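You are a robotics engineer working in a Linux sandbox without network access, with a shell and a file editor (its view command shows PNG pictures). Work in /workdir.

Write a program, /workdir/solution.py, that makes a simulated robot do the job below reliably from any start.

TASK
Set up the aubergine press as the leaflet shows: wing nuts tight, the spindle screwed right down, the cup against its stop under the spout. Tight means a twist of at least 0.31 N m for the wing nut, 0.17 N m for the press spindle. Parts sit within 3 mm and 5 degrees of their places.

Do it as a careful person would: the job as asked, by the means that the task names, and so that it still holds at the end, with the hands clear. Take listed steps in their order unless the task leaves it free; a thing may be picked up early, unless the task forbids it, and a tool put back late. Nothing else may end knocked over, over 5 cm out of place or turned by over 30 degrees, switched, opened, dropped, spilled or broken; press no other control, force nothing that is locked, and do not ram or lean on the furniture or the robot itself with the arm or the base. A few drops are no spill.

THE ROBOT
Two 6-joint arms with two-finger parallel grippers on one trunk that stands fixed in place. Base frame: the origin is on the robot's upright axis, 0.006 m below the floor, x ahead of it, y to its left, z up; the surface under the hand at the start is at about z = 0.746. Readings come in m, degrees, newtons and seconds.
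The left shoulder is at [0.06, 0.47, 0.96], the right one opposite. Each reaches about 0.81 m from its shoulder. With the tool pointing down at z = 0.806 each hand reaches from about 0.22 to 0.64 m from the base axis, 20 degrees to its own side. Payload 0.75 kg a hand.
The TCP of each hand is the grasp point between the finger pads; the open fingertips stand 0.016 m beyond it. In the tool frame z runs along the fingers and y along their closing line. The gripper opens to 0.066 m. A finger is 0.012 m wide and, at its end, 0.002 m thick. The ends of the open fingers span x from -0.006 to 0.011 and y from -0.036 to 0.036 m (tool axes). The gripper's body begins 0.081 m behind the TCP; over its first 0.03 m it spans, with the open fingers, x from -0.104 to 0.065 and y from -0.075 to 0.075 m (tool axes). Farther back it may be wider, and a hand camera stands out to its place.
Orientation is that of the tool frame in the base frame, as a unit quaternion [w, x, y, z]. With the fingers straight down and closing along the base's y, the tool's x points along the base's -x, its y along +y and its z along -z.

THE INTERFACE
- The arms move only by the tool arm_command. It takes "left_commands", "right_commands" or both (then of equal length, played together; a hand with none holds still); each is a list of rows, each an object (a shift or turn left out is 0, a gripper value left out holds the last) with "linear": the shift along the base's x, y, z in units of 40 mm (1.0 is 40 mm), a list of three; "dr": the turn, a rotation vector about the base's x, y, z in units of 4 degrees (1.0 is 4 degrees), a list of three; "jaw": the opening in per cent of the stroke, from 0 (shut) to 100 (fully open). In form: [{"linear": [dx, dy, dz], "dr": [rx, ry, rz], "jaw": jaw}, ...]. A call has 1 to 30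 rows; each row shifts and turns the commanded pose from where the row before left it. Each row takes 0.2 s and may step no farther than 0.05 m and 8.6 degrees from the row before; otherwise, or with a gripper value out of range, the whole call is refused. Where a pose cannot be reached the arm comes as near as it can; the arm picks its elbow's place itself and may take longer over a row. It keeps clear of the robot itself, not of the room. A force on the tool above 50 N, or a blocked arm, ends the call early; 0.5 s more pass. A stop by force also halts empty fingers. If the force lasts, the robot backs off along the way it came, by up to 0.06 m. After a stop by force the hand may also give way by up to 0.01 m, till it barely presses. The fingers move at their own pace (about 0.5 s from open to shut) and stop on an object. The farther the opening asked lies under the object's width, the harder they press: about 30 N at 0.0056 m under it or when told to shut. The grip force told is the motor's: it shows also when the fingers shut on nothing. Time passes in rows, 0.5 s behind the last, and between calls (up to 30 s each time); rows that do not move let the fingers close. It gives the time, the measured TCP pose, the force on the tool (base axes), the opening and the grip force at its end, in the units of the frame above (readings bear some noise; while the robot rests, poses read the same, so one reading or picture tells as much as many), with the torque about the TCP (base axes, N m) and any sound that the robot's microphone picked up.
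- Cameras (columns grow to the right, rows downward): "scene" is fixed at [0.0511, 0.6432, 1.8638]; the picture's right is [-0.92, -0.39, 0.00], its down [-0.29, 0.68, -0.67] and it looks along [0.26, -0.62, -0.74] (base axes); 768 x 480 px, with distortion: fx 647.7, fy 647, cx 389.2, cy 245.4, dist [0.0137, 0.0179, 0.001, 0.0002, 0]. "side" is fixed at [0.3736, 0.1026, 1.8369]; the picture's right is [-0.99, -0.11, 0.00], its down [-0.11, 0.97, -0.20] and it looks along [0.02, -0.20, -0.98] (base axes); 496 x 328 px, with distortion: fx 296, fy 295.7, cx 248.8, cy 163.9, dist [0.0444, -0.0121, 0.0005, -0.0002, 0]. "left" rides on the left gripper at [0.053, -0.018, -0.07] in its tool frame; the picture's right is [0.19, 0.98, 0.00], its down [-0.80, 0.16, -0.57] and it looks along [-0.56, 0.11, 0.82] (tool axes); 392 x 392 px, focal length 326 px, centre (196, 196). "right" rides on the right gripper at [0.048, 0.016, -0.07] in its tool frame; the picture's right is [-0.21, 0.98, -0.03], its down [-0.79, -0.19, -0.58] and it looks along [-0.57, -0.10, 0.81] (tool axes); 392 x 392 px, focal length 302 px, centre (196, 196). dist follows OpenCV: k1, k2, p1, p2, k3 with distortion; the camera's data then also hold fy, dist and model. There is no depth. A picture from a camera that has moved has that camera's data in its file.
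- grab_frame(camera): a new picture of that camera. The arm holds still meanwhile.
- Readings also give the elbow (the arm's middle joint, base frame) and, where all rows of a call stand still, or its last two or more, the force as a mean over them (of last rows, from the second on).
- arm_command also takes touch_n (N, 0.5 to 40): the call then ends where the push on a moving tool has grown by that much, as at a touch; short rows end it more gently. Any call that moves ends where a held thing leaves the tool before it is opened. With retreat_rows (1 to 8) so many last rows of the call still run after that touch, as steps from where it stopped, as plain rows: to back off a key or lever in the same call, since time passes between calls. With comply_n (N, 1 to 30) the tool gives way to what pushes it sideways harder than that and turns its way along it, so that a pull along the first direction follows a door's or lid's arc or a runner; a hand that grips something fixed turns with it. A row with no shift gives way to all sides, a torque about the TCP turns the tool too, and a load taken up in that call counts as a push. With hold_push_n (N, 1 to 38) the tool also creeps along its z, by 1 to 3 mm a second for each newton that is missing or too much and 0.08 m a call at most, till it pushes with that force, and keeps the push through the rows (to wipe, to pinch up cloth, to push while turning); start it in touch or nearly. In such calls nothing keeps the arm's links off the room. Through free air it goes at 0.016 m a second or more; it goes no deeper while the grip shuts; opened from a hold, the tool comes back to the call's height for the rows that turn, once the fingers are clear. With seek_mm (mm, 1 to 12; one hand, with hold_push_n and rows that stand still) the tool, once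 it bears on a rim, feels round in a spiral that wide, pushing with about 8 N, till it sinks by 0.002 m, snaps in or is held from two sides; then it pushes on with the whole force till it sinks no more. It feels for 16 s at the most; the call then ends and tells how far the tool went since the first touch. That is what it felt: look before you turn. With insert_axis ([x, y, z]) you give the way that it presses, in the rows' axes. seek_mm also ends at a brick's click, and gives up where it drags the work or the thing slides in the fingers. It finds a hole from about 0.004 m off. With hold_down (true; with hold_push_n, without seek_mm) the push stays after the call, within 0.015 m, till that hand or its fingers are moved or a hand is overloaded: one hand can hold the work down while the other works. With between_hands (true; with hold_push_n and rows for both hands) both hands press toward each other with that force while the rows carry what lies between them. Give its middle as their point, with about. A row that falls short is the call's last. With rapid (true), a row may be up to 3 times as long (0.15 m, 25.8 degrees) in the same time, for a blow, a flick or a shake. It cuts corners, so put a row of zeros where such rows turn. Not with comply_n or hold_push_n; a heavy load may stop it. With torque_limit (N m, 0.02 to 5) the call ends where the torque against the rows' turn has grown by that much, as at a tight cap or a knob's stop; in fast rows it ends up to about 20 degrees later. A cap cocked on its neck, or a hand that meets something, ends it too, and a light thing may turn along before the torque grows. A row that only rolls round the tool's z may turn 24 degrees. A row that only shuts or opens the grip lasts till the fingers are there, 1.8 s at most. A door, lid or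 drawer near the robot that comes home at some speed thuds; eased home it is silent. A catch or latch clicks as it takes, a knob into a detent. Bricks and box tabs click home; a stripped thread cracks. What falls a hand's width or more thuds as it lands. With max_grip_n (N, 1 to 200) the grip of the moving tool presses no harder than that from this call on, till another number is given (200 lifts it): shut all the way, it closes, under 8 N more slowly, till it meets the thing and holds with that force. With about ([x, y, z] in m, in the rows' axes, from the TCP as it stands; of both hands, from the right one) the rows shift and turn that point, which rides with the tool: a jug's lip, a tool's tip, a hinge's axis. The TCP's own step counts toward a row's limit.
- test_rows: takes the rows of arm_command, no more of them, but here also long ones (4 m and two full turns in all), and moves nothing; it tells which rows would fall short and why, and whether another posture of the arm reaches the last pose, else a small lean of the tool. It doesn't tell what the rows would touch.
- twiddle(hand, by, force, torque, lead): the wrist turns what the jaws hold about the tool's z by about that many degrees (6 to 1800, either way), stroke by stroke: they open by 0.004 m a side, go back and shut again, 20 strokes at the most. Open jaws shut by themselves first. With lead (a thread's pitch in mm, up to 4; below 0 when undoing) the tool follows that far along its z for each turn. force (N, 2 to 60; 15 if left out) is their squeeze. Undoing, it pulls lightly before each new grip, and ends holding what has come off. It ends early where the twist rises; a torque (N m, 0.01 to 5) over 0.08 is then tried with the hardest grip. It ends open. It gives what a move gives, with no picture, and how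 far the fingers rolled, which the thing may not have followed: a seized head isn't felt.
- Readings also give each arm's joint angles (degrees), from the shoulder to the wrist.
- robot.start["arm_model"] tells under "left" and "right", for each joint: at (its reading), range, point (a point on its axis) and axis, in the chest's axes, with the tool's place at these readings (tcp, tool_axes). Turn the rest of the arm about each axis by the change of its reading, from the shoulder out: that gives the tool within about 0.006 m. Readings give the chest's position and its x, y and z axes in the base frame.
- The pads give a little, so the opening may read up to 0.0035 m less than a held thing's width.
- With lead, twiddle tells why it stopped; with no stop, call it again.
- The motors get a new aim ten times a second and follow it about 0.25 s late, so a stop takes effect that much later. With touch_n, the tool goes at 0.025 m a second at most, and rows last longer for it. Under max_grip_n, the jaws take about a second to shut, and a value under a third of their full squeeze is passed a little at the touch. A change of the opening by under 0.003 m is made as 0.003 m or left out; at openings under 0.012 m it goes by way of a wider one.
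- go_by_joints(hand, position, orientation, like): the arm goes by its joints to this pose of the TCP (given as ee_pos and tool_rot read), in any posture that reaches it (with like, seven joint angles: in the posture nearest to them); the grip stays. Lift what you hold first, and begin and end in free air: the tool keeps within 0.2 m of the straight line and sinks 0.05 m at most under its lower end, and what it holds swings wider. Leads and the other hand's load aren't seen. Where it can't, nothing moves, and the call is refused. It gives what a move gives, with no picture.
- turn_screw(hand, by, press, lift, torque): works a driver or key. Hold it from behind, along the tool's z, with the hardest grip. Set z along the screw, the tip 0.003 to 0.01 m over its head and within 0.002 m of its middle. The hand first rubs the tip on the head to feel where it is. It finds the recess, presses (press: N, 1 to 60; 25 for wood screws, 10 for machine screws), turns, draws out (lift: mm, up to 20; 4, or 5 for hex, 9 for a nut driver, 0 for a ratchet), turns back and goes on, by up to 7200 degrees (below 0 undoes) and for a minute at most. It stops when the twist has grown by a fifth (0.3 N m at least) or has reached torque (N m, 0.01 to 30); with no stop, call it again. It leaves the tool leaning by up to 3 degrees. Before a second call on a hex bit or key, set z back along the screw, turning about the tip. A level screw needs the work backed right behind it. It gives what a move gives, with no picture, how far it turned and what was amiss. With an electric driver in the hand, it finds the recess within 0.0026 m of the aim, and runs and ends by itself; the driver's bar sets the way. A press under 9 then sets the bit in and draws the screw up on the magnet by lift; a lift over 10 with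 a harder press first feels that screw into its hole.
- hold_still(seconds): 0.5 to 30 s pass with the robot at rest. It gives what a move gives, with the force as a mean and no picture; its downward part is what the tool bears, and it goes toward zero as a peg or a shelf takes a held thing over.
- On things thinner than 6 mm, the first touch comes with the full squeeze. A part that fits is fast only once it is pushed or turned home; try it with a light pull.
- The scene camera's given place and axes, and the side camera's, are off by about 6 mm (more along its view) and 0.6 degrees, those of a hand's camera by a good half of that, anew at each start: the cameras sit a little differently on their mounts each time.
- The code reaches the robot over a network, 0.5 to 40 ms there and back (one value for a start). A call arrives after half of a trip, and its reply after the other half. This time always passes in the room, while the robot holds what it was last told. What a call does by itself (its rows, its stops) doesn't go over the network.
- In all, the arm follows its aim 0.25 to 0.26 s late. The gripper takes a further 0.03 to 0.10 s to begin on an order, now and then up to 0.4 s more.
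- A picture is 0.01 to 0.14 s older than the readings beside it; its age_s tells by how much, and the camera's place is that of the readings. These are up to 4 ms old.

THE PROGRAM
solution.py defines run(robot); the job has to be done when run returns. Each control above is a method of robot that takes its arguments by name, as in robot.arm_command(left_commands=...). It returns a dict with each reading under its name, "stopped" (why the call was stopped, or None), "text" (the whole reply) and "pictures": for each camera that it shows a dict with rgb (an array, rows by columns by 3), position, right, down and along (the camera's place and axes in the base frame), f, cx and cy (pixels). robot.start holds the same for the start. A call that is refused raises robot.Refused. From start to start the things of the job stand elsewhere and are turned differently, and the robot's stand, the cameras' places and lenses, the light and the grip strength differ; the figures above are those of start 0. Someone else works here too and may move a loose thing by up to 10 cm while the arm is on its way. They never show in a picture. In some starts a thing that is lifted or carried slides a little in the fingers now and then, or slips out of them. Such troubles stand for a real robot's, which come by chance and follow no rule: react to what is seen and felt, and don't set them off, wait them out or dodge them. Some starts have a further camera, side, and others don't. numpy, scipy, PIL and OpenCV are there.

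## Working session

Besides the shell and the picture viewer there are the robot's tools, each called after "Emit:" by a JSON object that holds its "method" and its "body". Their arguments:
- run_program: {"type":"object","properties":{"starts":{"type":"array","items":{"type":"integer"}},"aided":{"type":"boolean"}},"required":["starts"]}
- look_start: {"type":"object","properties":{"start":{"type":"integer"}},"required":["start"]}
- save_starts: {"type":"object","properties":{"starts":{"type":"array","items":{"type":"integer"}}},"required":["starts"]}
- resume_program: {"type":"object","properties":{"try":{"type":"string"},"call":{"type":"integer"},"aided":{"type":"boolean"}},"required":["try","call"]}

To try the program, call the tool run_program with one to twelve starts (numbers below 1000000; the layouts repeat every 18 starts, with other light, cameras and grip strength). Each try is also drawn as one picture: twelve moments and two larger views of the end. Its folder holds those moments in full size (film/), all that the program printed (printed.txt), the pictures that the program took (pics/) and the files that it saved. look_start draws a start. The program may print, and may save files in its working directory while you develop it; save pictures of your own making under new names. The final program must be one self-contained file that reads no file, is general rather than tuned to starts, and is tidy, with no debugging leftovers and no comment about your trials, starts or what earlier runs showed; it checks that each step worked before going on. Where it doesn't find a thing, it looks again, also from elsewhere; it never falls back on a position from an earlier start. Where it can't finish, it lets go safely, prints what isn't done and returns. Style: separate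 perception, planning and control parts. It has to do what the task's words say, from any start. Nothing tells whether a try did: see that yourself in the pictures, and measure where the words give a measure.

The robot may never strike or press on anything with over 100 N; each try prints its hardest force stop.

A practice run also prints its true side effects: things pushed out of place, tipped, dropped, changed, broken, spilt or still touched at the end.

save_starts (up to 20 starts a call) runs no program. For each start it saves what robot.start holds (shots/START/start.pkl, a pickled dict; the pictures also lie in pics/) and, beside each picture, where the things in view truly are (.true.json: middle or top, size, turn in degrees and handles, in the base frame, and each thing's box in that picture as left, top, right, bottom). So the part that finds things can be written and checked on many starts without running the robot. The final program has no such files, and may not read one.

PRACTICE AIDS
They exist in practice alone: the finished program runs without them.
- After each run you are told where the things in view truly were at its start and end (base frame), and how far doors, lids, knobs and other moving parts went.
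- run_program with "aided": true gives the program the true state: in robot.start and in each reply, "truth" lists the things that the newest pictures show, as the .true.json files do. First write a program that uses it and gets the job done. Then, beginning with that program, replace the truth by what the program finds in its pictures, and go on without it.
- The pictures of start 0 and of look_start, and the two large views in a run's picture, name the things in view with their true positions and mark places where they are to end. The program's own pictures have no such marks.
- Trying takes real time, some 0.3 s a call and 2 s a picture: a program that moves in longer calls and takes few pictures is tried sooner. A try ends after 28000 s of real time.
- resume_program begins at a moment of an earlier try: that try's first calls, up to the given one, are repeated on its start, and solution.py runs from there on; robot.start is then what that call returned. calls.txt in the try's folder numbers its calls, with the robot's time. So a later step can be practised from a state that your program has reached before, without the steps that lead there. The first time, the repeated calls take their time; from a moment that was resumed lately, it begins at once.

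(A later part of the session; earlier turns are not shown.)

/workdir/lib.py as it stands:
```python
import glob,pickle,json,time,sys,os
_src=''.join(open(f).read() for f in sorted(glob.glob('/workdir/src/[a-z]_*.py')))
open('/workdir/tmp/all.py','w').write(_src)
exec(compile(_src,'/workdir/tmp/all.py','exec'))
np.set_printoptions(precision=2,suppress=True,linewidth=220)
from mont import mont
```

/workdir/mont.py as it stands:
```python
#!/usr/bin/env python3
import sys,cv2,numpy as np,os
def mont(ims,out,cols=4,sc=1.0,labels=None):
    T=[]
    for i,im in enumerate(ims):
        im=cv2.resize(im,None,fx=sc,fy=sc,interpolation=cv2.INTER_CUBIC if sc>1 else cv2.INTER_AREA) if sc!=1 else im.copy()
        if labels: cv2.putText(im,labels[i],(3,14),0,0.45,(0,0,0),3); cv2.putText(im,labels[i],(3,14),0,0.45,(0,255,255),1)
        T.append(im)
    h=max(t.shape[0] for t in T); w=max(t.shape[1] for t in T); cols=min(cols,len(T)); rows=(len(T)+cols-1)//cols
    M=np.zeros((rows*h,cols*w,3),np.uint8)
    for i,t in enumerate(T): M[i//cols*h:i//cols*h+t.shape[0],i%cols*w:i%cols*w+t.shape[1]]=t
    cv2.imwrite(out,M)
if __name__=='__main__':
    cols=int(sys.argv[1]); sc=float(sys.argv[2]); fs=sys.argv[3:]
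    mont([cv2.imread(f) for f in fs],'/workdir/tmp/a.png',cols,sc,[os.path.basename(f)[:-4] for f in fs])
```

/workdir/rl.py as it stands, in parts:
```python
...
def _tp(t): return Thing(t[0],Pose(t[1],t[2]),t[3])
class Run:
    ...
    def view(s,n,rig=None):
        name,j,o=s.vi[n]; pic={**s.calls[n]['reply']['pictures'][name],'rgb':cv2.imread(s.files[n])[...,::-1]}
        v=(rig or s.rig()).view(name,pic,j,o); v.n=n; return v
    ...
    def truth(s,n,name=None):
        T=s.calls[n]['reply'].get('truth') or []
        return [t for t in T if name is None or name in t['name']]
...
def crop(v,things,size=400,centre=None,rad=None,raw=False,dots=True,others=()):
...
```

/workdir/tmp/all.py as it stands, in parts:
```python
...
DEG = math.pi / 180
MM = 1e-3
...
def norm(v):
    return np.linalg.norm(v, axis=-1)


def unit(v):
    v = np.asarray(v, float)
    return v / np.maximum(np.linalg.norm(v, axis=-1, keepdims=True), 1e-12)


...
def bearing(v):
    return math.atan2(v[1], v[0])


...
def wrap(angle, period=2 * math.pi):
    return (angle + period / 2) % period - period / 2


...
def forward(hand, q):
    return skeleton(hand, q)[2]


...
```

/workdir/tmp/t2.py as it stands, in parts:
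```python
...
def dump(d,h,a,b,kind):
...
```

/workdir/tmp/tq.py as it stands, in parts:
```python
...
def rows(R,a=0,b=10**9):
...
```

View /workdir/tmp/a.png

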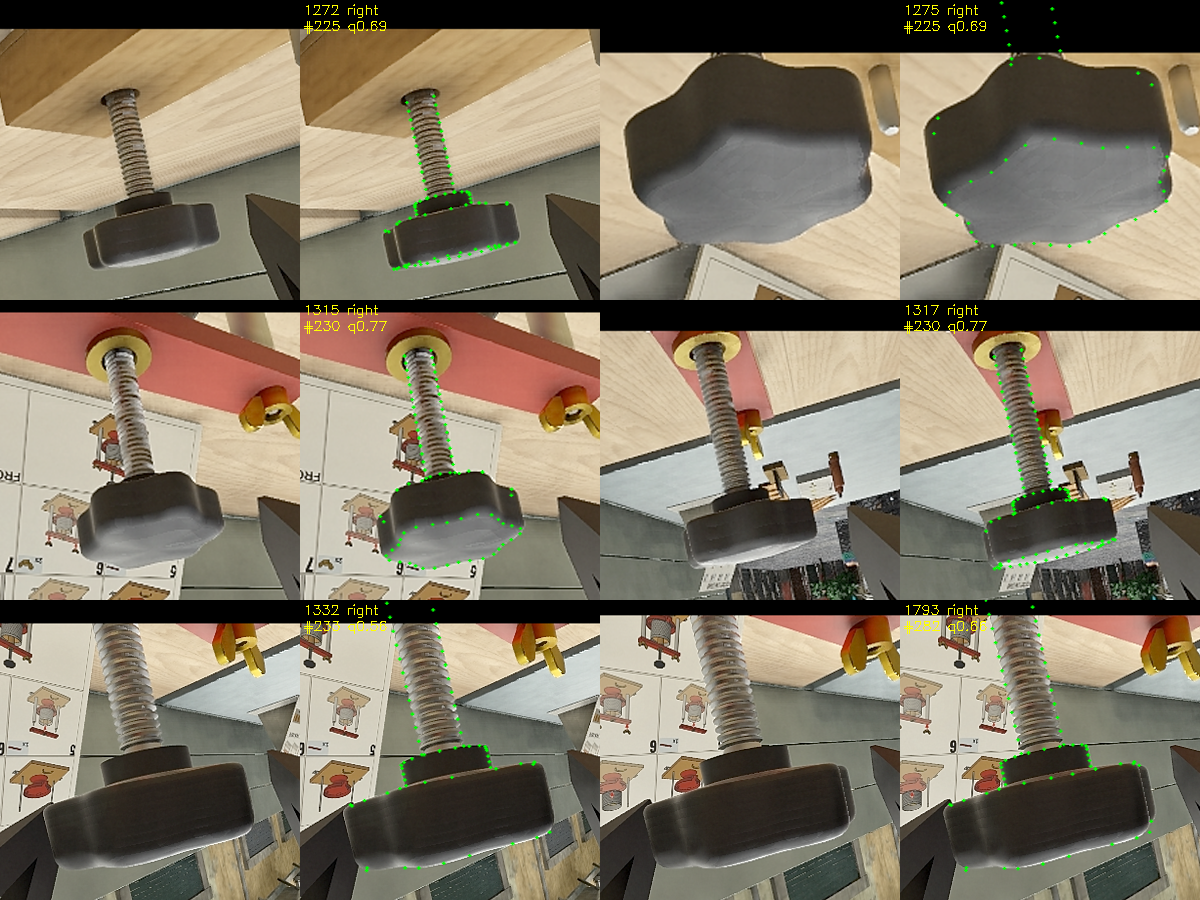

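```bash
cd /workdir && grep -h "engage" runs/014_start{9,11}/say.txt | awk '{print $NF}'; cat plot.py | head -30; cat > tmp/t.py <<'E'
from tmp.tq import *
import pickle
D=[]
for d in (0,6,8,9,10,11,17):
    R=Run('014_start%d'%d)
    for x in rows(R): x['d']=d; x['z']=forward(x['h'],x['q']).r; x.pop('tool'); D.append(x)
pickle.dump(D,open('tmp/tq.pkl','wb'))
Y=[x for x in D if x['op']>60]
A=np.array([np.cross(x['z'][:,2],x['w'][:3]) for x in Y]); T=np.array([x['w'][3:] for x in Y])
a=norm(A); along_=-(T*unit(A)).sum(1); rest=norm(T+along_[:,None]*unit(A))
for lo,hi in zip((0,1,2,3,4,6,8,12,16,20,24),(1,2,3,4,6,8,12,16,20,24,40)):
    m=(a>=lo)&(a<hi); print(lo,hi,m.sum(),'%.2f +- %.2f rest %.2f'%(along_[m].mean(),along_[m].std(),rest[m].mean()))
E
python3 tmp/t.py
```

```text
0.0164
0.0164
0.0533
0.0157
0.0155
0.0512
import numpy as np,cv2
from mont import mont
COL=[(200,60,0),(0,0,220),(0,150,0),(0,140,255),(160,0,160),(120,120,0),(0,0,0),(130,130,130)]
def plot(series,title='',w=460,h=300,line=False,yl=None):
    im=np.full((h,w,3),255,np.uint8)
    X=np.concatenate([np.ravel(s[0]) for s in series]);Y=np.concatenate([np.ravel(s[1]) for s in series])
    x0,x1=X.min(),X.max()+1e-9; y0,y1=yl or (Y.min(),Y.max()+1e-9)
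    fx=lambda x:(40+(np.asarray(x)-x0)/(x1-x0)*(w-50)).astype(int); fy=lambda y:(h-20-(np.asarray(y)-y0)/(y1-y0)*(h-40)).astype(int)
    def ticks(a,b):
        s=10**np.floor(np.log10((b-a)/4)); s*= 5 if (b-a)/s>20 else 2 if (b-a)/s>9 else 1
        return np.arange(np.ceil(a/s)*s,b,s)
    for t in ticks(x0,x1): cv2.line(im,(int(fx(t)),20),(int(fx(t)),h-20),(225,225,225)); cv2.putText(im,'%g'%round(t,5),(int(fx(t))-10,h-5),0,0.35,(0,0,0))
    for t in ticks(y0,y1): cv2.line(im,(40,int(fy(t))),(w-10,int(fy(t))),(225,225,225)); cv2.putText(im,'%g'%round(t,5),(2,int(fy(t))+3),0,0.35,(0,0,0))
    for k,(x,y) in enumerate(series):
        P=np.c_[fx(x),fy(y)].astype(np.int32)
        if line: cv2.polylines(im,[P],False,COL[k%8],1,cv2.LINE_AA)
        for p in P: cv2.circle(im,tuple(map(int,p)),2,COL[k%8],-1)
    cv2.putText(im,title,(45,13),0,0.45,(0,0,0)); return im
0 1 20 -0.00 +- 0.17 rest 0.11
1 2 51 0.05 +- 0.18 rest 0.15
2 3 48 0.06 +- 0.23 rest 0.14
3 4 51 -0.01 +- 0.24 rest 0.15
4 6 93 0.15 +- 0.21 rest 0.12
6 8 81 0.14 +- 0.23 rest 0.10
8 12 141 0.15 +- 0.22 rest 0.09
12 16 168 0.22 +- 0.20 rest 0.08
16 20 180 0.27 +- 0.14 rest 0.08
20 24 202 0.32 +- 0.09 rest 0.10
24 40 231 0.35 +- 0.07 rest 0.12
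```

```bash
cd /workdir && python3 - <<'E'
from rl import *
from rl import _tp
ims=[]
for d,n in ((8,1136),(10,1012),(17,741),(8,449),(9,960),(9,1400)):
    R=Run('014_start%d'%d); ids=[i for i,f in enumerate(R.fits) if f['thing'][0]=='nut' and f['n']<=n][-7:]
    def ty(f):
        t=min(R.truth(f['n'],'nut'),key=lambda t:norm(np.array(t['centre'])-f['thing'][1])); return round(wrap(bearing(f['thing'][2][:,0])/DEG-t['yaw'],180)),np.round((f['thing'][1]-[*t['centre'][:2],t['foot_top_z'][0]])/MM).astype(int).tolist()
    print(d,[(R.fits[i]['n'],float(round(R.fits[i]['quality'],2)),*ty(R.fits[i])) for i in ids])
    f=R.fits[ids[-1]]; ims+=crop(R.view(f['views'][-1]),[_tp(f['thing'])],280,raw=True)
mont(ims,'tmp/a.png',4)
E
```

```text
8 [(1101, 0.69, 0, [3, -2, 1]), (1107, 0.75, 0, [3, -3, 1]), (1114, 0.73, 0, [3, -2, 0]), (1121, 0.77, 0, [3, -2, 1]), (1130, 0.71, 0, [3, -2, 0]), (1136, 0.42, 88, [3, -2, 1]), (1136, 0.4, 88, [3, -2, 0])]
10 [(980, 0.72, 0, [5, -1, 1]), (986, 0.69, 0, [4, -1, 1]), (993, 0.74, 0, [5, -2, 1]), (999, 0.7, 0, [4, -1, 1]), (1005, 0.73, 0, [5, -2, 0]), (1012, 0.3, -75, [4, -1, 1]), (1012, 0.31, -75, [4, -2, 1])]
17 [(704, 0.65, -2, [1, 0, 1]), (714, 0.59, 0, [1, 0, 1]), (720, 0.65, -1, [2, 0, 0]), (728, 0.65, -1, [2, 0, 1]), (734, 0.63, -3, [1, 0, 1]), (741, 0.34, -13, [2, 0, 0]), (741, 0.28, -44, [0, -2, 7])]
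8 [(373, 0.73, -71, [-484, -260, -747]), (383, 0.75, 47, [-468, -356, -722]), (404, 0.79, 0, [3, -2, 1]), (407, 0.75, 0, [3, -2, 1]), (409, 0.8, 0, [3, -1, 1]), (417, 0.72, -1, [3, -2, 1]), (426, 0.77, -1, [4, -2, 0])]
9 [(891, 0.76, 0, [2, 5, -1]), (897, 0.75, 0, [2, 4, -1]), (904, 0.7, -1, [1, 4, -1]), (912, 0.72, 1, [1, 4, -2]), (920, 0.71, 2, [1, 4, -1]), (944, 0.72, 0, [1, 4, -1]), (951, 0.72, -1, [1, 3, -1])]
9 [(1367, 0.69, 0, [1, 6, -1]), (1379, 0.39, -15, [2, 5, 0]), (1379, 0.69, 1, [2, 5, -1]), (1381, 0.67, 0, [1, 6, -1]), (1392, 0.4, -14, [2, 5, -1]), (1392, 0.73, 1, [2, 5, -1]), (1394, 0.68, 0, [1, 6, 0])]
```

```bash
cd /workdir && wc -l src/*.py && cat src/f_plan.py
```

```text
   180 src/a_geom.py
   191 src/b_shapes.py
   279 src/c_calib.py
   233 src/d_vision.py
    82 src/e_scene.py
   332 src/f_plan.py
   195 src/g_control.py
   326 src/h_job.py
   146 src/i_steps.py
    93 src/kin.py
  2057 total


# ======================================================================================
# Planning
# ======================================================================================

Grip = namedtuple("Grip", "point turn pad width cost", defaults=(0.0,))
Grip.__doc__ = """A way to hold a thing (mm, degrees): its point between the pads, the tool's heading from its x axis,
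how far that point lies behind the fingertips, and its width there."""
Handling = namedtuple("Handling", "grips leans force lift")
Handling.__doc__ = """How a kind of thing is carried: the tool's leans, best first, the squeeze (N), the lift (mm)."""
Thread = namedtuple("Thread", "holds pitch travel snug tight")
Thread.__doc__ = """How a thing is screwed: grips with their play (degrees), pitch and way (mm), and the twists, as the
wrist reads them with its own friction, at which it bears and at which it is tight (N m)."""
Place = namedtuple("Place", "poses entry sweep", defaults=(0.0,))
Place.__doc__ = """One end of a carry: poses that will do, the offset of the way in, a turn to leave room for."""
Hold = namedtuple("Hold", "cost hand grip tool")
Hold.__doc__ = """A grip by one hand at one lean; tool is the tool's pose in the thing's frame."""
Leg = namedtuple("Leg", "cost hold start goal")
Leg.__doc__ = """One carry, with the thing's pose at each end."""
Stance = namedtuple("Stance", "cost hand lean low high")
Stance.__doc__ = """The tool's lean, and the headings between which it swings to screw a thing."""

BOSS, WING_TIPS, KNOB = Grip((0, 0, 8.5), 0, 3, 18), Grip((0, 0, 14.5), 90, 7, 46), Grip((0, 0, 87), 0, 10, 49)
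HANDLING = {
    "basket": Handling([Grip((0, y, 72), 0, 9, 4) for y in (47.4, -47.4)], (10, 20, 30, 38, 45), 200, 35),
    "plunger": Handling([Grip((0, 0, 37), 0, 7, 30)], (25, 35, 42, 46, 50, 54, 12, 0), 200, 30),
    "tube": Handling([Grip((0, 0, 140), 0, 12, 20)], (50, 60, 40, 70, 30, 78, 20), 200, 45),
    "crossbar": Handling([Grip((-x, 0, 9), 0, 4, 34, 0.02 * x) for x in (0, 14, 28)], (20, 30, 38, 44, 49, 10), 200, 35),
    "nut": Handling([BOSS._replace(turn=a, cost=0.04 * abs(a)) for a in (0, -14, 14)]
                    + [WING_TIPS._replace(turn=90 + a, cost=1.2 + 0.1 * abs(a)) for a in (0, -8, 8)],
                    (15, 22, 28, 34, 40, 46, 5), 200, 30),
    "spindle": Handling([KNOB], (15, 25, 32, 39, 46, 53, 60, 5), 200, 50),
    "cup": Handling([Grip((0, 0, 31), 0, 9, 55)], (30, 38, 43, 48, 20, 53, 10), 15, 30),
}
THREADS = {"nut": Thread(((BOSS, 14), (WING_TIPS, 6)), 1.2, 8, 0.3, 0.56),
           "spindle": Thread(((KNOB, 6),), 2.0, 22, 0.27, 0.42)}
JOINT_LOW = np.radians([-167, -96, 30, -167, 15, -167])
JOINT_HIGH = np.radians([167, 67, 165, 167, 119, 167])
JOINT_RAMP = np.radians([15, 8, 25, 15, 20, 15])
PAD_MIDDLE, FINGERTIP = 3.0, 16.0
HOVER = 14 * MM
RELAY_COST = 1.5


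def finger_probes():
    """Points on the skin of a finger whose pad is at y = 0."""
    zs, sections = (-80, -55, -35, 16), np.array([(-24, 31, 6, 26), (-24, 31, 5.5, 26), (-19, 25, 3.5, 22), (-3, 9, 0, 2)])
    points = []
    for z in (*range(-80, -24, 8), *range(-24, 17, 5)):
        x0, x1, y0, y1 = (np.interp(z, zs, values) for values in sections.T)
        points += [(x, y, z) for x in np.linspace(x0, x1, 2 + int((x1 - x0) / 9)) for y in (y0, y1)]
        points += [(x, (y0 + y1) / 2, z) for x in (x0, x1)]
    return np.array(points) * MM


FINGER_PROBES = finger_probes()
BODY_BALLS = np.array([(1, y, -92, 24) for y in range(-60, 61, 15)] + [(-2, 0, z, 36) for z in (-125, -150, -175)]
                      + [(-84, 0, -118, 36), (-52, 0, -122, 28)]) * MM


def strain(q, give=0.15):
    """How near a posture is to full stretch, a straight wrist or a joint's end; infinite if too near."""
    slack = np.minimum(np.minimum(q - JOINT_LOW, JOINT_HIGH - q) / JOINT_RAMP, 1)
    return math.inf if slack.min() < -give else float(((1 - slack) ** 2 - 10 * np.minimum(slack, 0)).sum())


def spun(pose, step_deg):
    """The pose turned about its own axis in steps all the way round."""
    return [pose @ Pose(r=rot_z(a * DEG)) for a in range(0, 360, step_deg)]


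def approach(grasp):
    """The tool's poses on the way to a grasp: where it takes a last look, above the grasp, and the grasp."""
    above = grasp.shifted(0.028 * UP)
    return [above.shifted(-0.04 * grasp.r[:, 2]).turned(0.15 * np.cross(UP, grasp.r[:, 2])), above, grasp]


def alike(thing):
    """The poses in which the thing would look just as it does."""
    return spun(thing.pose, SYMMETRY.get(thing.kind, 10))


def grip_pose(grip, scale, lean):
    """The tool's pose in the thing's frame."""
    axes = tool_axes(grip.turn * DEG, lean)
    return Pose((np.multiply(grip.point, scale) - axes @ [PAD_MIDDLE, 0, FINGERTIP - grip.pad]) * MM, axes)


def opening_for(grip):
    return min((grip.width + 20) * MM, JAW_STROKE)


def holds(thing):
    handling = HANDLING[thing.kind]
    return [Hold(0.08 * rank + grip.cost, hand, grip, grip_pose(grip, thing.scale, lean * DEG))
            for hand in SIDE for rank, lean in enumerate(handling.leans) for grip in handling.grips]


def best_leg(thing, takes, puts):
    """The cheapest carry, given each hold's best (cost, pose) at its two ends."""
    legs = [Leg(hold.cost + take[0] + 1.5 * put[0], hold, take[1], put[1])
            for hold, take, put in zip(holds(thing), takes, puts) if take and put]
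    return min(legs, key=lambda leg: leg.cost, default=Leg(math.inf, None, None, None))


def screwing_pose(thing, grip, lean, heading):
    return Pose(thing.pose.p, rot_z(heading - grip.turn * DEG)) @ grip_pose(grip, thing.scale, lean)


def next_stroke(thing, stance):
    """The heading, and the grip, at which the longest clockwise stroke begins."""
    period, options = SYMMETRY[thing.kind] * DEG, []
    cramped = stance.high - stance.low < period / len(THREADS[thing.kind].holds)
    for grip, play in THREADS[thing.kind].holds:
        last = stance.high + play * DEG
        square = last - (last - thing.pose.yaw - grip.turn * DEG) % period
        options.append((min(square + cramped * play * DEG, stance.high), grip))
    return max(options)


def cheapest(options, extra_cost):
    """The option (cost, ...) that is cheapest once a dear extra cost is added, or None."""
    best = None
    for option in sorted((o for o in options if o[0] < math.inf), key=lambda o: o[0]):
        if best and option[0] >= best[0]:
            break
        cost = option[0] + extra_cost(*option[1:])
        if cost < (best[0] if best else math.inf):
            best = (cost, *option[1:])
    return best


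def crowding(clearance, least, ample):
    return math.inf if clearance < least else 2 * max(0.0, (ample - clearance) / (ample - least)) ** 2


class Planner:
    """Chooses grips, viewpoints and free routes. It moves nothing."""

    def __init__(self, rig, scene):
        self.rig, self.scene = rig, scene
        self.arms = {}

    def note_arms(self, joints, openings):
        self.arms = {hand: (joints[hand], openings[hand]) for hand in SIDE}

    def obstacles(self, hand=None, without=None):
        """The things about, and with a hand named, the other arm and its load."""
        things = self.scene.others(without) + [Thing("trunk", Pose())]
        if hand:
            (q, opening), load = self.arms[OTHER[hand]], self.scene.held.get(OTHER[hand])
            things += self.rig.bodies(OTHER[hand], q, opening)
            things += [load.at(self.rig.tool(OTHER[hand], q) @ load.pose)] if load else []
        return things

    def balls(self, hand, qs, opening, load):
        """Middles (posture x ball x 3) and radii of balls that cover the arm and its load."""
        finger, camera = FINGER_PROBES + [0, opening / 2, 0], self.rig.mount(hand) @ [0, 0, -13 * MM]
        points = np.vstack([finger, finger * [1, -1, 1]] + ([load.surface()] if load else []))
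        balls = np.vstack([np.pad(points, ((0, 0), (0, 1))), BODY_BALLS, [*camera, 14 * MM],
                           [32 * MM, camera[1], -84 * MM, 10 * MM]])
        middles = []
        for q in qs:
            hinges, tool = self.rig.limbs(hand, q)
            middles.append(np.vstack([tool @ balls[:, :3], np.linspace(hinges[1], hinges[2], 8)]))
        return np.array(middles), np.concatenate([balls[:, 3], np.full(8, 40 * MM)])

    def clearance(self, hand, qs, opening, obstacles, load=None, finger_bonus=0.0, floor=0.015):
        """For each posture the least distance, up to 5 cm, to the obstacles and to a floor above the table."""
        middles, radii = self.balls(hand, qs, opening, load)
        radii = np.broadcast_to(np.where(radii, radii, -finger_bonus), middles.shape[:2])
        gaps = np.minimum(middles[..., 2] - np.minimum(radii, 9 * radii) - self.rig.table - floor, 0.05)
        for thing in obstacles:
            near = thing.bounds_distance(middles) - radii < gaps.min(1, keepdims=True)
            if near.any():
                gaps[near] = np.minimum(gaps[near], thing.distance(middles[near]) - radii[near])
        return gaps.min(1)

    def blend(self, hand, a, b):
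        """Postures from a to b; a load tilts no more than it must. None if the arm can't follow them."""
        shares = np.linspace(0, 1, 3 + int(np.abs((b - a) * [1, 1, 0.7, 0.4, 0.4, 0.4]).max() / (1.2 * DEG)))
        qs = a + np.outer(shares, b - a)
        if hand in self.scene.held:
            ups = [self.rig.tool(hand, q).r[2] for q in (a, b)]
            for i, share in enumerate(shares):
                hinges, tool = self.rig.limbs(hand, qs[i])
                righting = np.cross(tool.r @ unit(ups[0] + share * (ups[1] - ups[0])), UP)
                qs[i] = self.rig.joints(hand, tool.turned(righting, hinges[2]))
            if np.abs(np.diff(qs, axis=0)).max() > 15 * DEG or max(strain(q, 0.35) for q in qs) == math.inf:
                return None
        return qs

    def retreats(self, hand, q):
        """The posture itself, and some with the tool higher and nearer to the shoulder."""
        tool = self.rig.tool(hand, q)
        inward = unit(level(shoulder(hand) - tool.p))
        qs = [self.rig.joints(hand, tool.shifted(up * UP + back * inward))
              for up in (0.0, 0.04, 0.1, 0.18, 0.28) for back in (0.0, 0.05, 0.12, 0.22) if up or back]
        return [q] + [v for v in qs if strain(v) < math.inf]

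    def route(self, hand, goal):
        """Finely spaced postures that lead the arm, with what it holds, to the goal posture."""
        (start, opening), load = self.arms[hand], self.scene.held.get(hand)
        obstacles, known = self.obstacles(hand), {}
        ends = np.array([self.rig.tool(hand, q).p for q in (start, goal)])
        end_gaps = self.clearance(hand, [start, goal], opening, obstacles, load)

        def stretch(a, b, margin):
            key = a.tobytes() + b.tobytes()
            if key not in known:
                qs, least = self.blend(hand, a, b), -1.0
                if qs is not None:
                    places = np.array([self.rig.tool(hand, q).p for q in qs])
                    gaps = self.clearance(hand, qs, opening, obstacles, load)
                    excused = (end_gaps - 2 * MM + 0.12 * norm(places[:, None] - ends)).min(1)
                    least = gaps[gaps < excused].min(initial=1.0)
                known[key] = qs, least
            return known[key][0] if known[key][1] > margin else None

        ways = [[start, a, b, goal] for a in self.retreats(hand, start) for b in self.retreats(hand, goal)]
        ways.sort(key=lambda way: np.abs(np.diff(way, axis=0)[:, :3]).max(1).sum())
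        for margin in (0.035, 0.02, 0.008):
            for way in ways:
                if all(stretch(way[i], way[i + 1], margin) is not None for i in (0, 2, 1)):
                    return np.vstack([stretch(a, b, margin) for a, b in zip(way, way[1:])])
        raise Trouble(f"the {hand} arm has no free route")

    def lookout(self, hand, points, distance, eyes=(), screens=()):
        """A posture from which the hand's camera sees the points well, and not as the eyes before did."""
        middle, obstacles, options = points.mean(0), self.obstacles(hand) + list(screens), []
        for turn, lean, far in itertools.product(range(-90, 91, 15), range(-25, 56, 16), (1, 1.3, 1.7, 2.2)):
            axes = tool_axes(bearing(middle - shoulder(hand)) + turn * DEG, lean * DEG)
            camera = Pose(r=axes) @ self.rig.mount(hand)
            ray = camera.r @ unit([0, -0.17, 1])
            q = self.rig.joints(hand, Pose(middle - far * distance * ray - camera.p, axes))
            sameness = sum(4 * max(0.0, 1 - norm(np.cross(ray, unit(middle - eye))) / 0.75) for eye in eyes)
            cost = strain(q) + 1.5 * far + sameness + 0.3 * np.abs(q - self.arms[hand][0]).max()
            options.append((cost, q, middle - far * distance * ray))

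        def hindrance(q, eye):
            cost = crowding(self.clearance(hand, [q], JAW_STROKE, obstacles)[0], 0.028, 0.045)
            if cost < math.inf:
                lifted = points + 3 * MM * unit(eye - points)
                cost += 6 * np.any([thing.hides(eye, lifted) for thing in obstacles], axis=0).mean()
            return cost

        best = cheapest(options, hindrance)
        if best is None:
            raise Trouble(f"the {hand} camera can't be brought into view")
        return best[1]

    def tightness(self, hand, qs, opening, obstacles):
        gaps = self.clearance(hand, qs, opening, obstacles, finger_bonus=3 * MM, floor=0.0)
        return crowding(gaps.min(), 3 * MM, 13 * MM)

    def best_end(self, name, hold, place):
        """The cheapest (cost, pose) among the poses at one end of a carry with this hold, or None."""
        options = []
        for pose in place.poses:
            tool = pose @ hold.tool
            if tool.r[2, 2] < 0 and strain(self.rig.joints(hold.hand, tool)) < math.inf:
                tools = [tool.shifted(t * place.entry) for t in (1, 0.6, 0.3)] + approach(tool)
                tools += [tool.turned(t * place.sweep * UP, pose.p) for t in (0.5, 1) if place.sweep]
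                qs = np.array([self.rig.joints(hold.hand, t) for t in tools])
                cost = max(map(strain, qs)) + 0.05 * (np.ptp(qs, axis=0).max() ** 4 + qs[0, 5] ** 2) + 6 * pose.tilt
                options.append((cost, pose, qs))
        obstacles = self.obstacles(without=name)
        return cheapest(options, lambda pose, qs: self.tightness(hold.hand, qs, opening_for(hold.grip), obstacles))

    def ends(self, name, place):
        return [self.best_end(name, hold, place) for hold in holds(self.scene.things[name])]

    def spare_places(self, name, thing):
        """Free places on the table where both hands reach, the roomiest first."""
        obstacles, places = self.obstacles(without=name), []
        spots = np.array(list(itertools.product(np.arange(0.25, 0.46, 0.02), np.arange(-0.14, 0.15, 0.02),
                                                [self.rig.table])))
        for yaw in range(0, 180, 20) if SYMMETRY.get(thing.kind) == 180 else [0]:
            points = spots[:, None] + thing.at(Pose(r=rot_z(yaw * DEG))).surface()[::3]
            room = np.min([obstacle.distance(points).min(1) for obstacle in obstacles], axis=0)
            for side in (-0.05, 0.05):
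                best = np.argmax(np.minimum(room, 0.07) - 0.25 * norm(spots[:, :2] - [0.3, side]))
                if room[best] > 0.02:
                    places.append((room[best], Place(alike(thing.at(Pose(spots[best], rot_z(yaw * DEG)))), HOVER * UP)))
        return [place for _, place in sorted(places, key=lambda item: -item[0])]

    def carry(self, name, place):
        """The whole cost, the next carry toward the place, and the spare place where that ends, if the thing has to
        change hands or be taken anew."""
        thing = self.scene.things[name]
        takes, puts = self.ends(name, Place(alike(thing), HANDLING[thing.kind].lift * MM * UP)), self.ends(name, place)
        direct = best_leg(thing, takes, puts)
        options = [(direct.cost, direct, None)]
        if direct.cost > RELAY_COST and thing.kind != "spindle":
            for spare in self.spare_places(name, thing):
                between = self.ends(name, spare)
                first = best_leg(thing, takes, between)
                options.append((first.cost + best_leg(thing, between, puts).cost + RELAY_COST, first, spare))
        return min(options, key=lambda option: option[0])

    def room_to_turn(self, hand, axis):
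        """How far, up to a quarter turn, the tool can swing clockwise about the upright through this point."""
        (q, opening), room = self.arms[hand], 20 * DEG
        tool, obstacles = self.rig.tool(hand, q), self.obstacles(hand)
        while room < 89 * DEG:
            q = self.rig.joints(hand, tool.turned(-(room + 5 * DEG) * UP, axis))
            if strain(q) + self.tightness(hand, [q], opening + 21 * MM, obstacles) == math.inf:
                break
            room += 5 * DEG
        return room

    def stance(self, name):
        """The stance with the longest easy strokes, from where the thing sits to the end of its thread."""
        thing, options = self.scene.things[name], []
        thread = THREADS[thing.kind]
        for hand, lean in itertools.product(SIDE, np.radians(np.arange(12, 62, 3))):
            headings = bearing(thing.pose.p - shoulder(hand)) + np.radians(np.arange(-99, 100, 3))
            tools = [screwing_pose(thing, thread.holds[0][0], lean, heading) for heading in headings]
            qs = np.array([[self.rig.joints(hand, tool.shifted(-sunk * MM * UP)) for tool in tools]
                           for sunk in (0, thread.travel)])
            strains = np.apply_along_axis(strain, 2, qs).max(0)
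            for steps in (21, 24, 28, 32, 42):
                for first in range(len(headings) - steps):
                    span = slice(first, first + steps + 1)
                    cost = strains[span].max() + 1.5 * lean + 150 / min(steps, 32 if thing.kind == "nut" else 42)
                    options.append((cost, hand, lean, headings[first], headings[first + steps], qs[0, span][::3]))
        obstacles = self.obstacles(without=name)
        best = cheapest(options, lambda hand, *rest: self.tightness(hand, rest[-1], JAW_STROKE, obstacles) / 4)
        if best is None:
            raise Trouble(f"no hand can turn the {name}")
        return Stance(*best[:-1])
```

```bash
cd /workdir && cat src/g_control.py
```

```text
# ======================================================================================
# Control
# ======================================================================================

JOINT_SCATTER = np.array([0.06, 0.12, 0.25, 0.2, 0.2, 0.2]) * DEG
JOINT_GIVE = np.array([0.0, 0.43, 0.15, 0.7, 0.7, 0.0]) * DEG  # for each N m
JOINT_PACE = np.array([3.0, 3.0, 4.0, 5.5, 5.0, 7.0]) * DEG


class Link:
    """The line to the robot; keeps the newest readings."""

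    def __init__(self, robot):
        self.robot, self.reply = robot, robot.start

    def call(self, name, **arguments):
        try:
            self.reply = getattr(self.robot, name)(**arguments)
        except self.robot.Refused as refusal:
            raise Trouble(f"the robot refused {name}: {refusal}") from refusal
        return self.reply

    def joints(self):
        return {hand: inverse(hand, read_pose(self.reply, hand)) for hand in SIDE}

    def openings(self):
        return {hand: self.reply[hand + "_opening"] for hand in SIDE}

    def picture(self, camera):
        return self.robot.grab_frame(camera=camera)["pictures"][camera]


class Halted(Trouble):
    """The robot ended a move early."""


class Arm:
    """Moves one soft arm. Each joint rests anywhere within a friction band about its aim, so the
    aim is led ahead to move a joint and set in the middle of the band to keep it still."""

    def __init__(self, link, rig, hand):
        self.link, self.rig, self.hand = link, rig, hand
        self.bias, self.load = np.zeros(6), 0.0
        self.aim = self.q - self.band(self.q)[0]

    @property
    def q(self):
        return inverse(self.hand, read_pose(self.link.reply, self.hand))

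    @property
    def tool(self):
        return self.rig.tool(self.hand, self.q)

    @property
    def opening(self):
        return self.link.reply[self.hand + "_opening"]

    @property
    def heading(self):
        return bearing(self.tool.r[:, 1]) - 90 * DEG

    @property
    def twist(self):
        """The torque about the upright with which the tool is held back from turning clockwise."""
        return self.link.reply[self.hand + "_ft_torque"][2]

    def give(self, q):
        """How far each joint gives to a newton of load."""
        return -JOINT_GIVE * jacobian(self.hand, q)[2]

    def band(self, q):
        """The middle and the half width of each joint's band, from its aim."""
        elbow, wrist, tool = skeleton(self.hand, q)
        reach = norm(level(wrist + 0.1 * tool.r[:, 2] - shoulder(self.hand)))
        droop = 0.4 * jacobian(self.hand, q)[3:].T @ np.cross(UP, tool.r[:, 2])
        middle = np.radians([0.0, 2.9 * reach, 0.32, droop[3], droop[4], 0.0])
        half = np.radians([0.16, 0.25 + 1.8 * reach, 0.45, 0.15, 0.2, 0.15])
        sag = self.load * self.give(q)
        return middle + sag + self.bias, half + 0.4 * abs(sag)

    def anchor(self):
        """Sets the commanded pose to a known one, since rows only tell changes."""
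        aim = self.q - self.band(self.q)[0]
        pose = forward(self.hand, aim)
        x, y, z, w = Rotation.from_matrix(pose.r).as_quat()
        with suppress(Trouble):
            self.link.call("go_by_joints", hand=self.hand, position=pose.p.tolist(), orientation=[w, x, y, z],
                           like=self.link.reply[self.hand + "_joint angles"])
            self.aim = aim

    def send(self, aims, rest=1, **limits):
        """Plays these aims, one a row unless a step is too long for that."""
        poses = [forward(self.hand, self.aim)]
        for before, aim in zip([self.aim] + aims, aims):
            step = forward(self.hand, aim).minus(poses[-1])
            pieces = 1 + int(max(norm(step[:3]) / 0.047, norm(step[3:]) / (8 * DEG)))
            poses += [forward(self.hand, q) for q in np.linspace(before, aim, pieces + 1)[1:]]
        steps = [b.minus(a) for a, b in zip(poses, poses[1:])] + [np.zeros(6)] * rest
        rows = [{"linear": (s[:3] / 0.04).tolist(), "dr": (s[3:] / (4 * DEG)).tolist()} for s in steps]
        self.aim = aims[-1]
        for i in range(0, len(rows), 30):
            reply = self.link.call("arm_command", **{self.hand + "_commands": rows[i:i + 30]}, **limits)
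            if reply["stopped"] or "out of reach" in reply["text"]:
                self.aim = self.q if reply["stopped"] else self.aim
                self.anchor()
                raise Halted(f"the {self.hand} arm was stopped: {reply['stopped'] or 'out of reach'}")

    def follow(self, path, rest=2, **limits):
        """Takes the joints through these values, one a row."""
        path = np.array([self.q, *path])
        ways = np.clip(np.diff(path, axis=0) / (0.03 * DEG), -1, 1)
        aims = []
        for q, way in zip(path, [0.7 * ways[0], *ways]):
            middle, half = self.band(q)
            aims.append(q - middle + way * half)
        self.send(aims, rest, **limits)

    def travel(self, route, pace=1.0, **limits):
        """Follows a finely spaced route, easing in and out."""
        route = np.array(route)
        done = np.concatenate([[0], np.cumsum(np.abs(np.diff(route, axis=0) / JOINT_PACE).max(1) + 1e-9)]) / pace
        rows = int(done[-1]) + 3
        speeds = np.minimum(np.minimum(np.arange(1, rows + 1), np.arange(rows, 0, -1)), 3)
        marks = done[-1] * np.cumsum(speeds) / speeds.sum()
        self.follow(np.column_stack([np.interp(marks, done, joint) for joint in route.T]), **limits)

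    def slide(self, goal, pace=0.5):
        """Moves the tool in a straight line."""
        self.travel([self.rig.joints(self.hand, pose) for pose in straight(self.tool, goal, 16)], pace)

    def lift(self, height):
        """Raises a new load, and learns its weight from how far the shoulder lags."""
        goal = self.tool.shifted(height * UP)
        for _ in range(4):
            self.slide(goal, 0.3)
            lag = self.q[1] - self.rig.joints(self.hand, goal)[1]
            self.load = float(np.clip(self.load + lag / (1.4 * self.give(self.q)[1]), 0, 11))
            if goal.p[2] - self.tool.p[2] < 6 * MM:
                break

    def swing(self, axis, angle, goal=None, pace=1.0, **limits):
        """Turns the tool about the upright through a point; on the way it makes up what it would miss a goal by."""
        start = self.tool
        poses = straight(start, goal.turned(-angle * UP, axis) if goal else start, 24)
        self.travel([self.rig.joints(self.hand, pose.turned(part * UP, axis))
                     for pose, part in zip(poses, np.linspace(0, angle, 24))], pace, **limits)

    def miss(self, goal, point):
        """How far this point of the tool frame, and the tool's turn, are from where the goal has them."""
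        return (goal @ Pose(point)).minus(self.tool @ Pose(point))

    def nudge(self, goal, point, tolerance, push=0.0):
        """One small move toward the goal by as few joints as will do. The push turns the shoulder's aim
        on downward. Gives how far each joint ended from where it was expected."""
        q, miss = self.q, self.miss(goal, point) / tolerance
        effect = jacobian(self.hand, q + self.rig.errors[self.hand][12:], point) / tolerance[:, None]
        steps = [np.linalg.lstsq(effect * chosen, miss, rcond=1e-6)[0] * chosen
                 for chosen in itertools.product((0, 1), (1,) if push else (0, 1), *[(0, 1)] * 4)]
        step = min(steps, key=lambda s: ((effect @ s - miss) ** 2).sum()
                   + ((effect * (s != 0) * (JOINT_SCATTER + 0.1 * abs(s))) ** 2).sum() * 0.5)
        middle, half = self.band(q)
        aim = q + step - middle + np.sign(step) * half
        if push:
            aim[1] = q[1] + max(step[1], 0.0) - middle[1] + half[1] + push
        self.send([aim])
        return self.q - q - step

    def settle(self, goal, point=(0.0, 0.0, 0.0), aside=1 * MM, height=2 * MM, turn=1 * DEG, tries=14):
        """Brings the tool to the goal in free air."""
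        tolerance = np.array([aside, aside, height, turn, turn, turn])
        for attempt in range(tries):
            miss = self.miss(goal, point) / tolerance
            if max(norm(miss[:2]), abs(miss[2]), norm(miss[3:])) < 1 + attempt / tries:
                break
            self.bias = np.clip(self.bias + 0.3 * self.nudge(goal, point, tolerance), -2 * DEG, 2 * DEG)

    def lower(self, goal, point=(0.0, 0.0, 0.0), firmness=1.3 * DEG):
        """Goes straight down to the goal, or until something bears the tool; gives the height that is left."""
        tolerance, step = np.array([0.6 * MM, 0.6 * MM, 1.5 * MM, DEG, DEG, DEG]), 3.5 * MM
        push, height = 0.0, -self.miss(goal, point)[2]
        while push < firmness and height > 0:
            self.nudge(goal.shifted((height - step) * UP), point, tolerance, push + 1e-6)
            sunk, height = height + self.miss(goal, point)[2], -self.miss(goal, point)[2]
            push = push + 0.45 * DEG if sunk < 0.9 * MM else max(push - 0.3 * DEG * (sunk > step), 0.0)
        return height

    def relax(self):
        """Stops pressing: sets each aim to where the joint is."""
        self.send([self.q - self.band(self.q)[0]])

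    def jaws(self, opening, force=200):
        rows = [{"jaw": float(np.clip(100 * opening / JAW_STROKE, 0, 100))}, {"linear": [0, 0, 0]}]
        self.link.call("arm_command", max_grip_n=force, **{self.hand + "_commands": rows})
```

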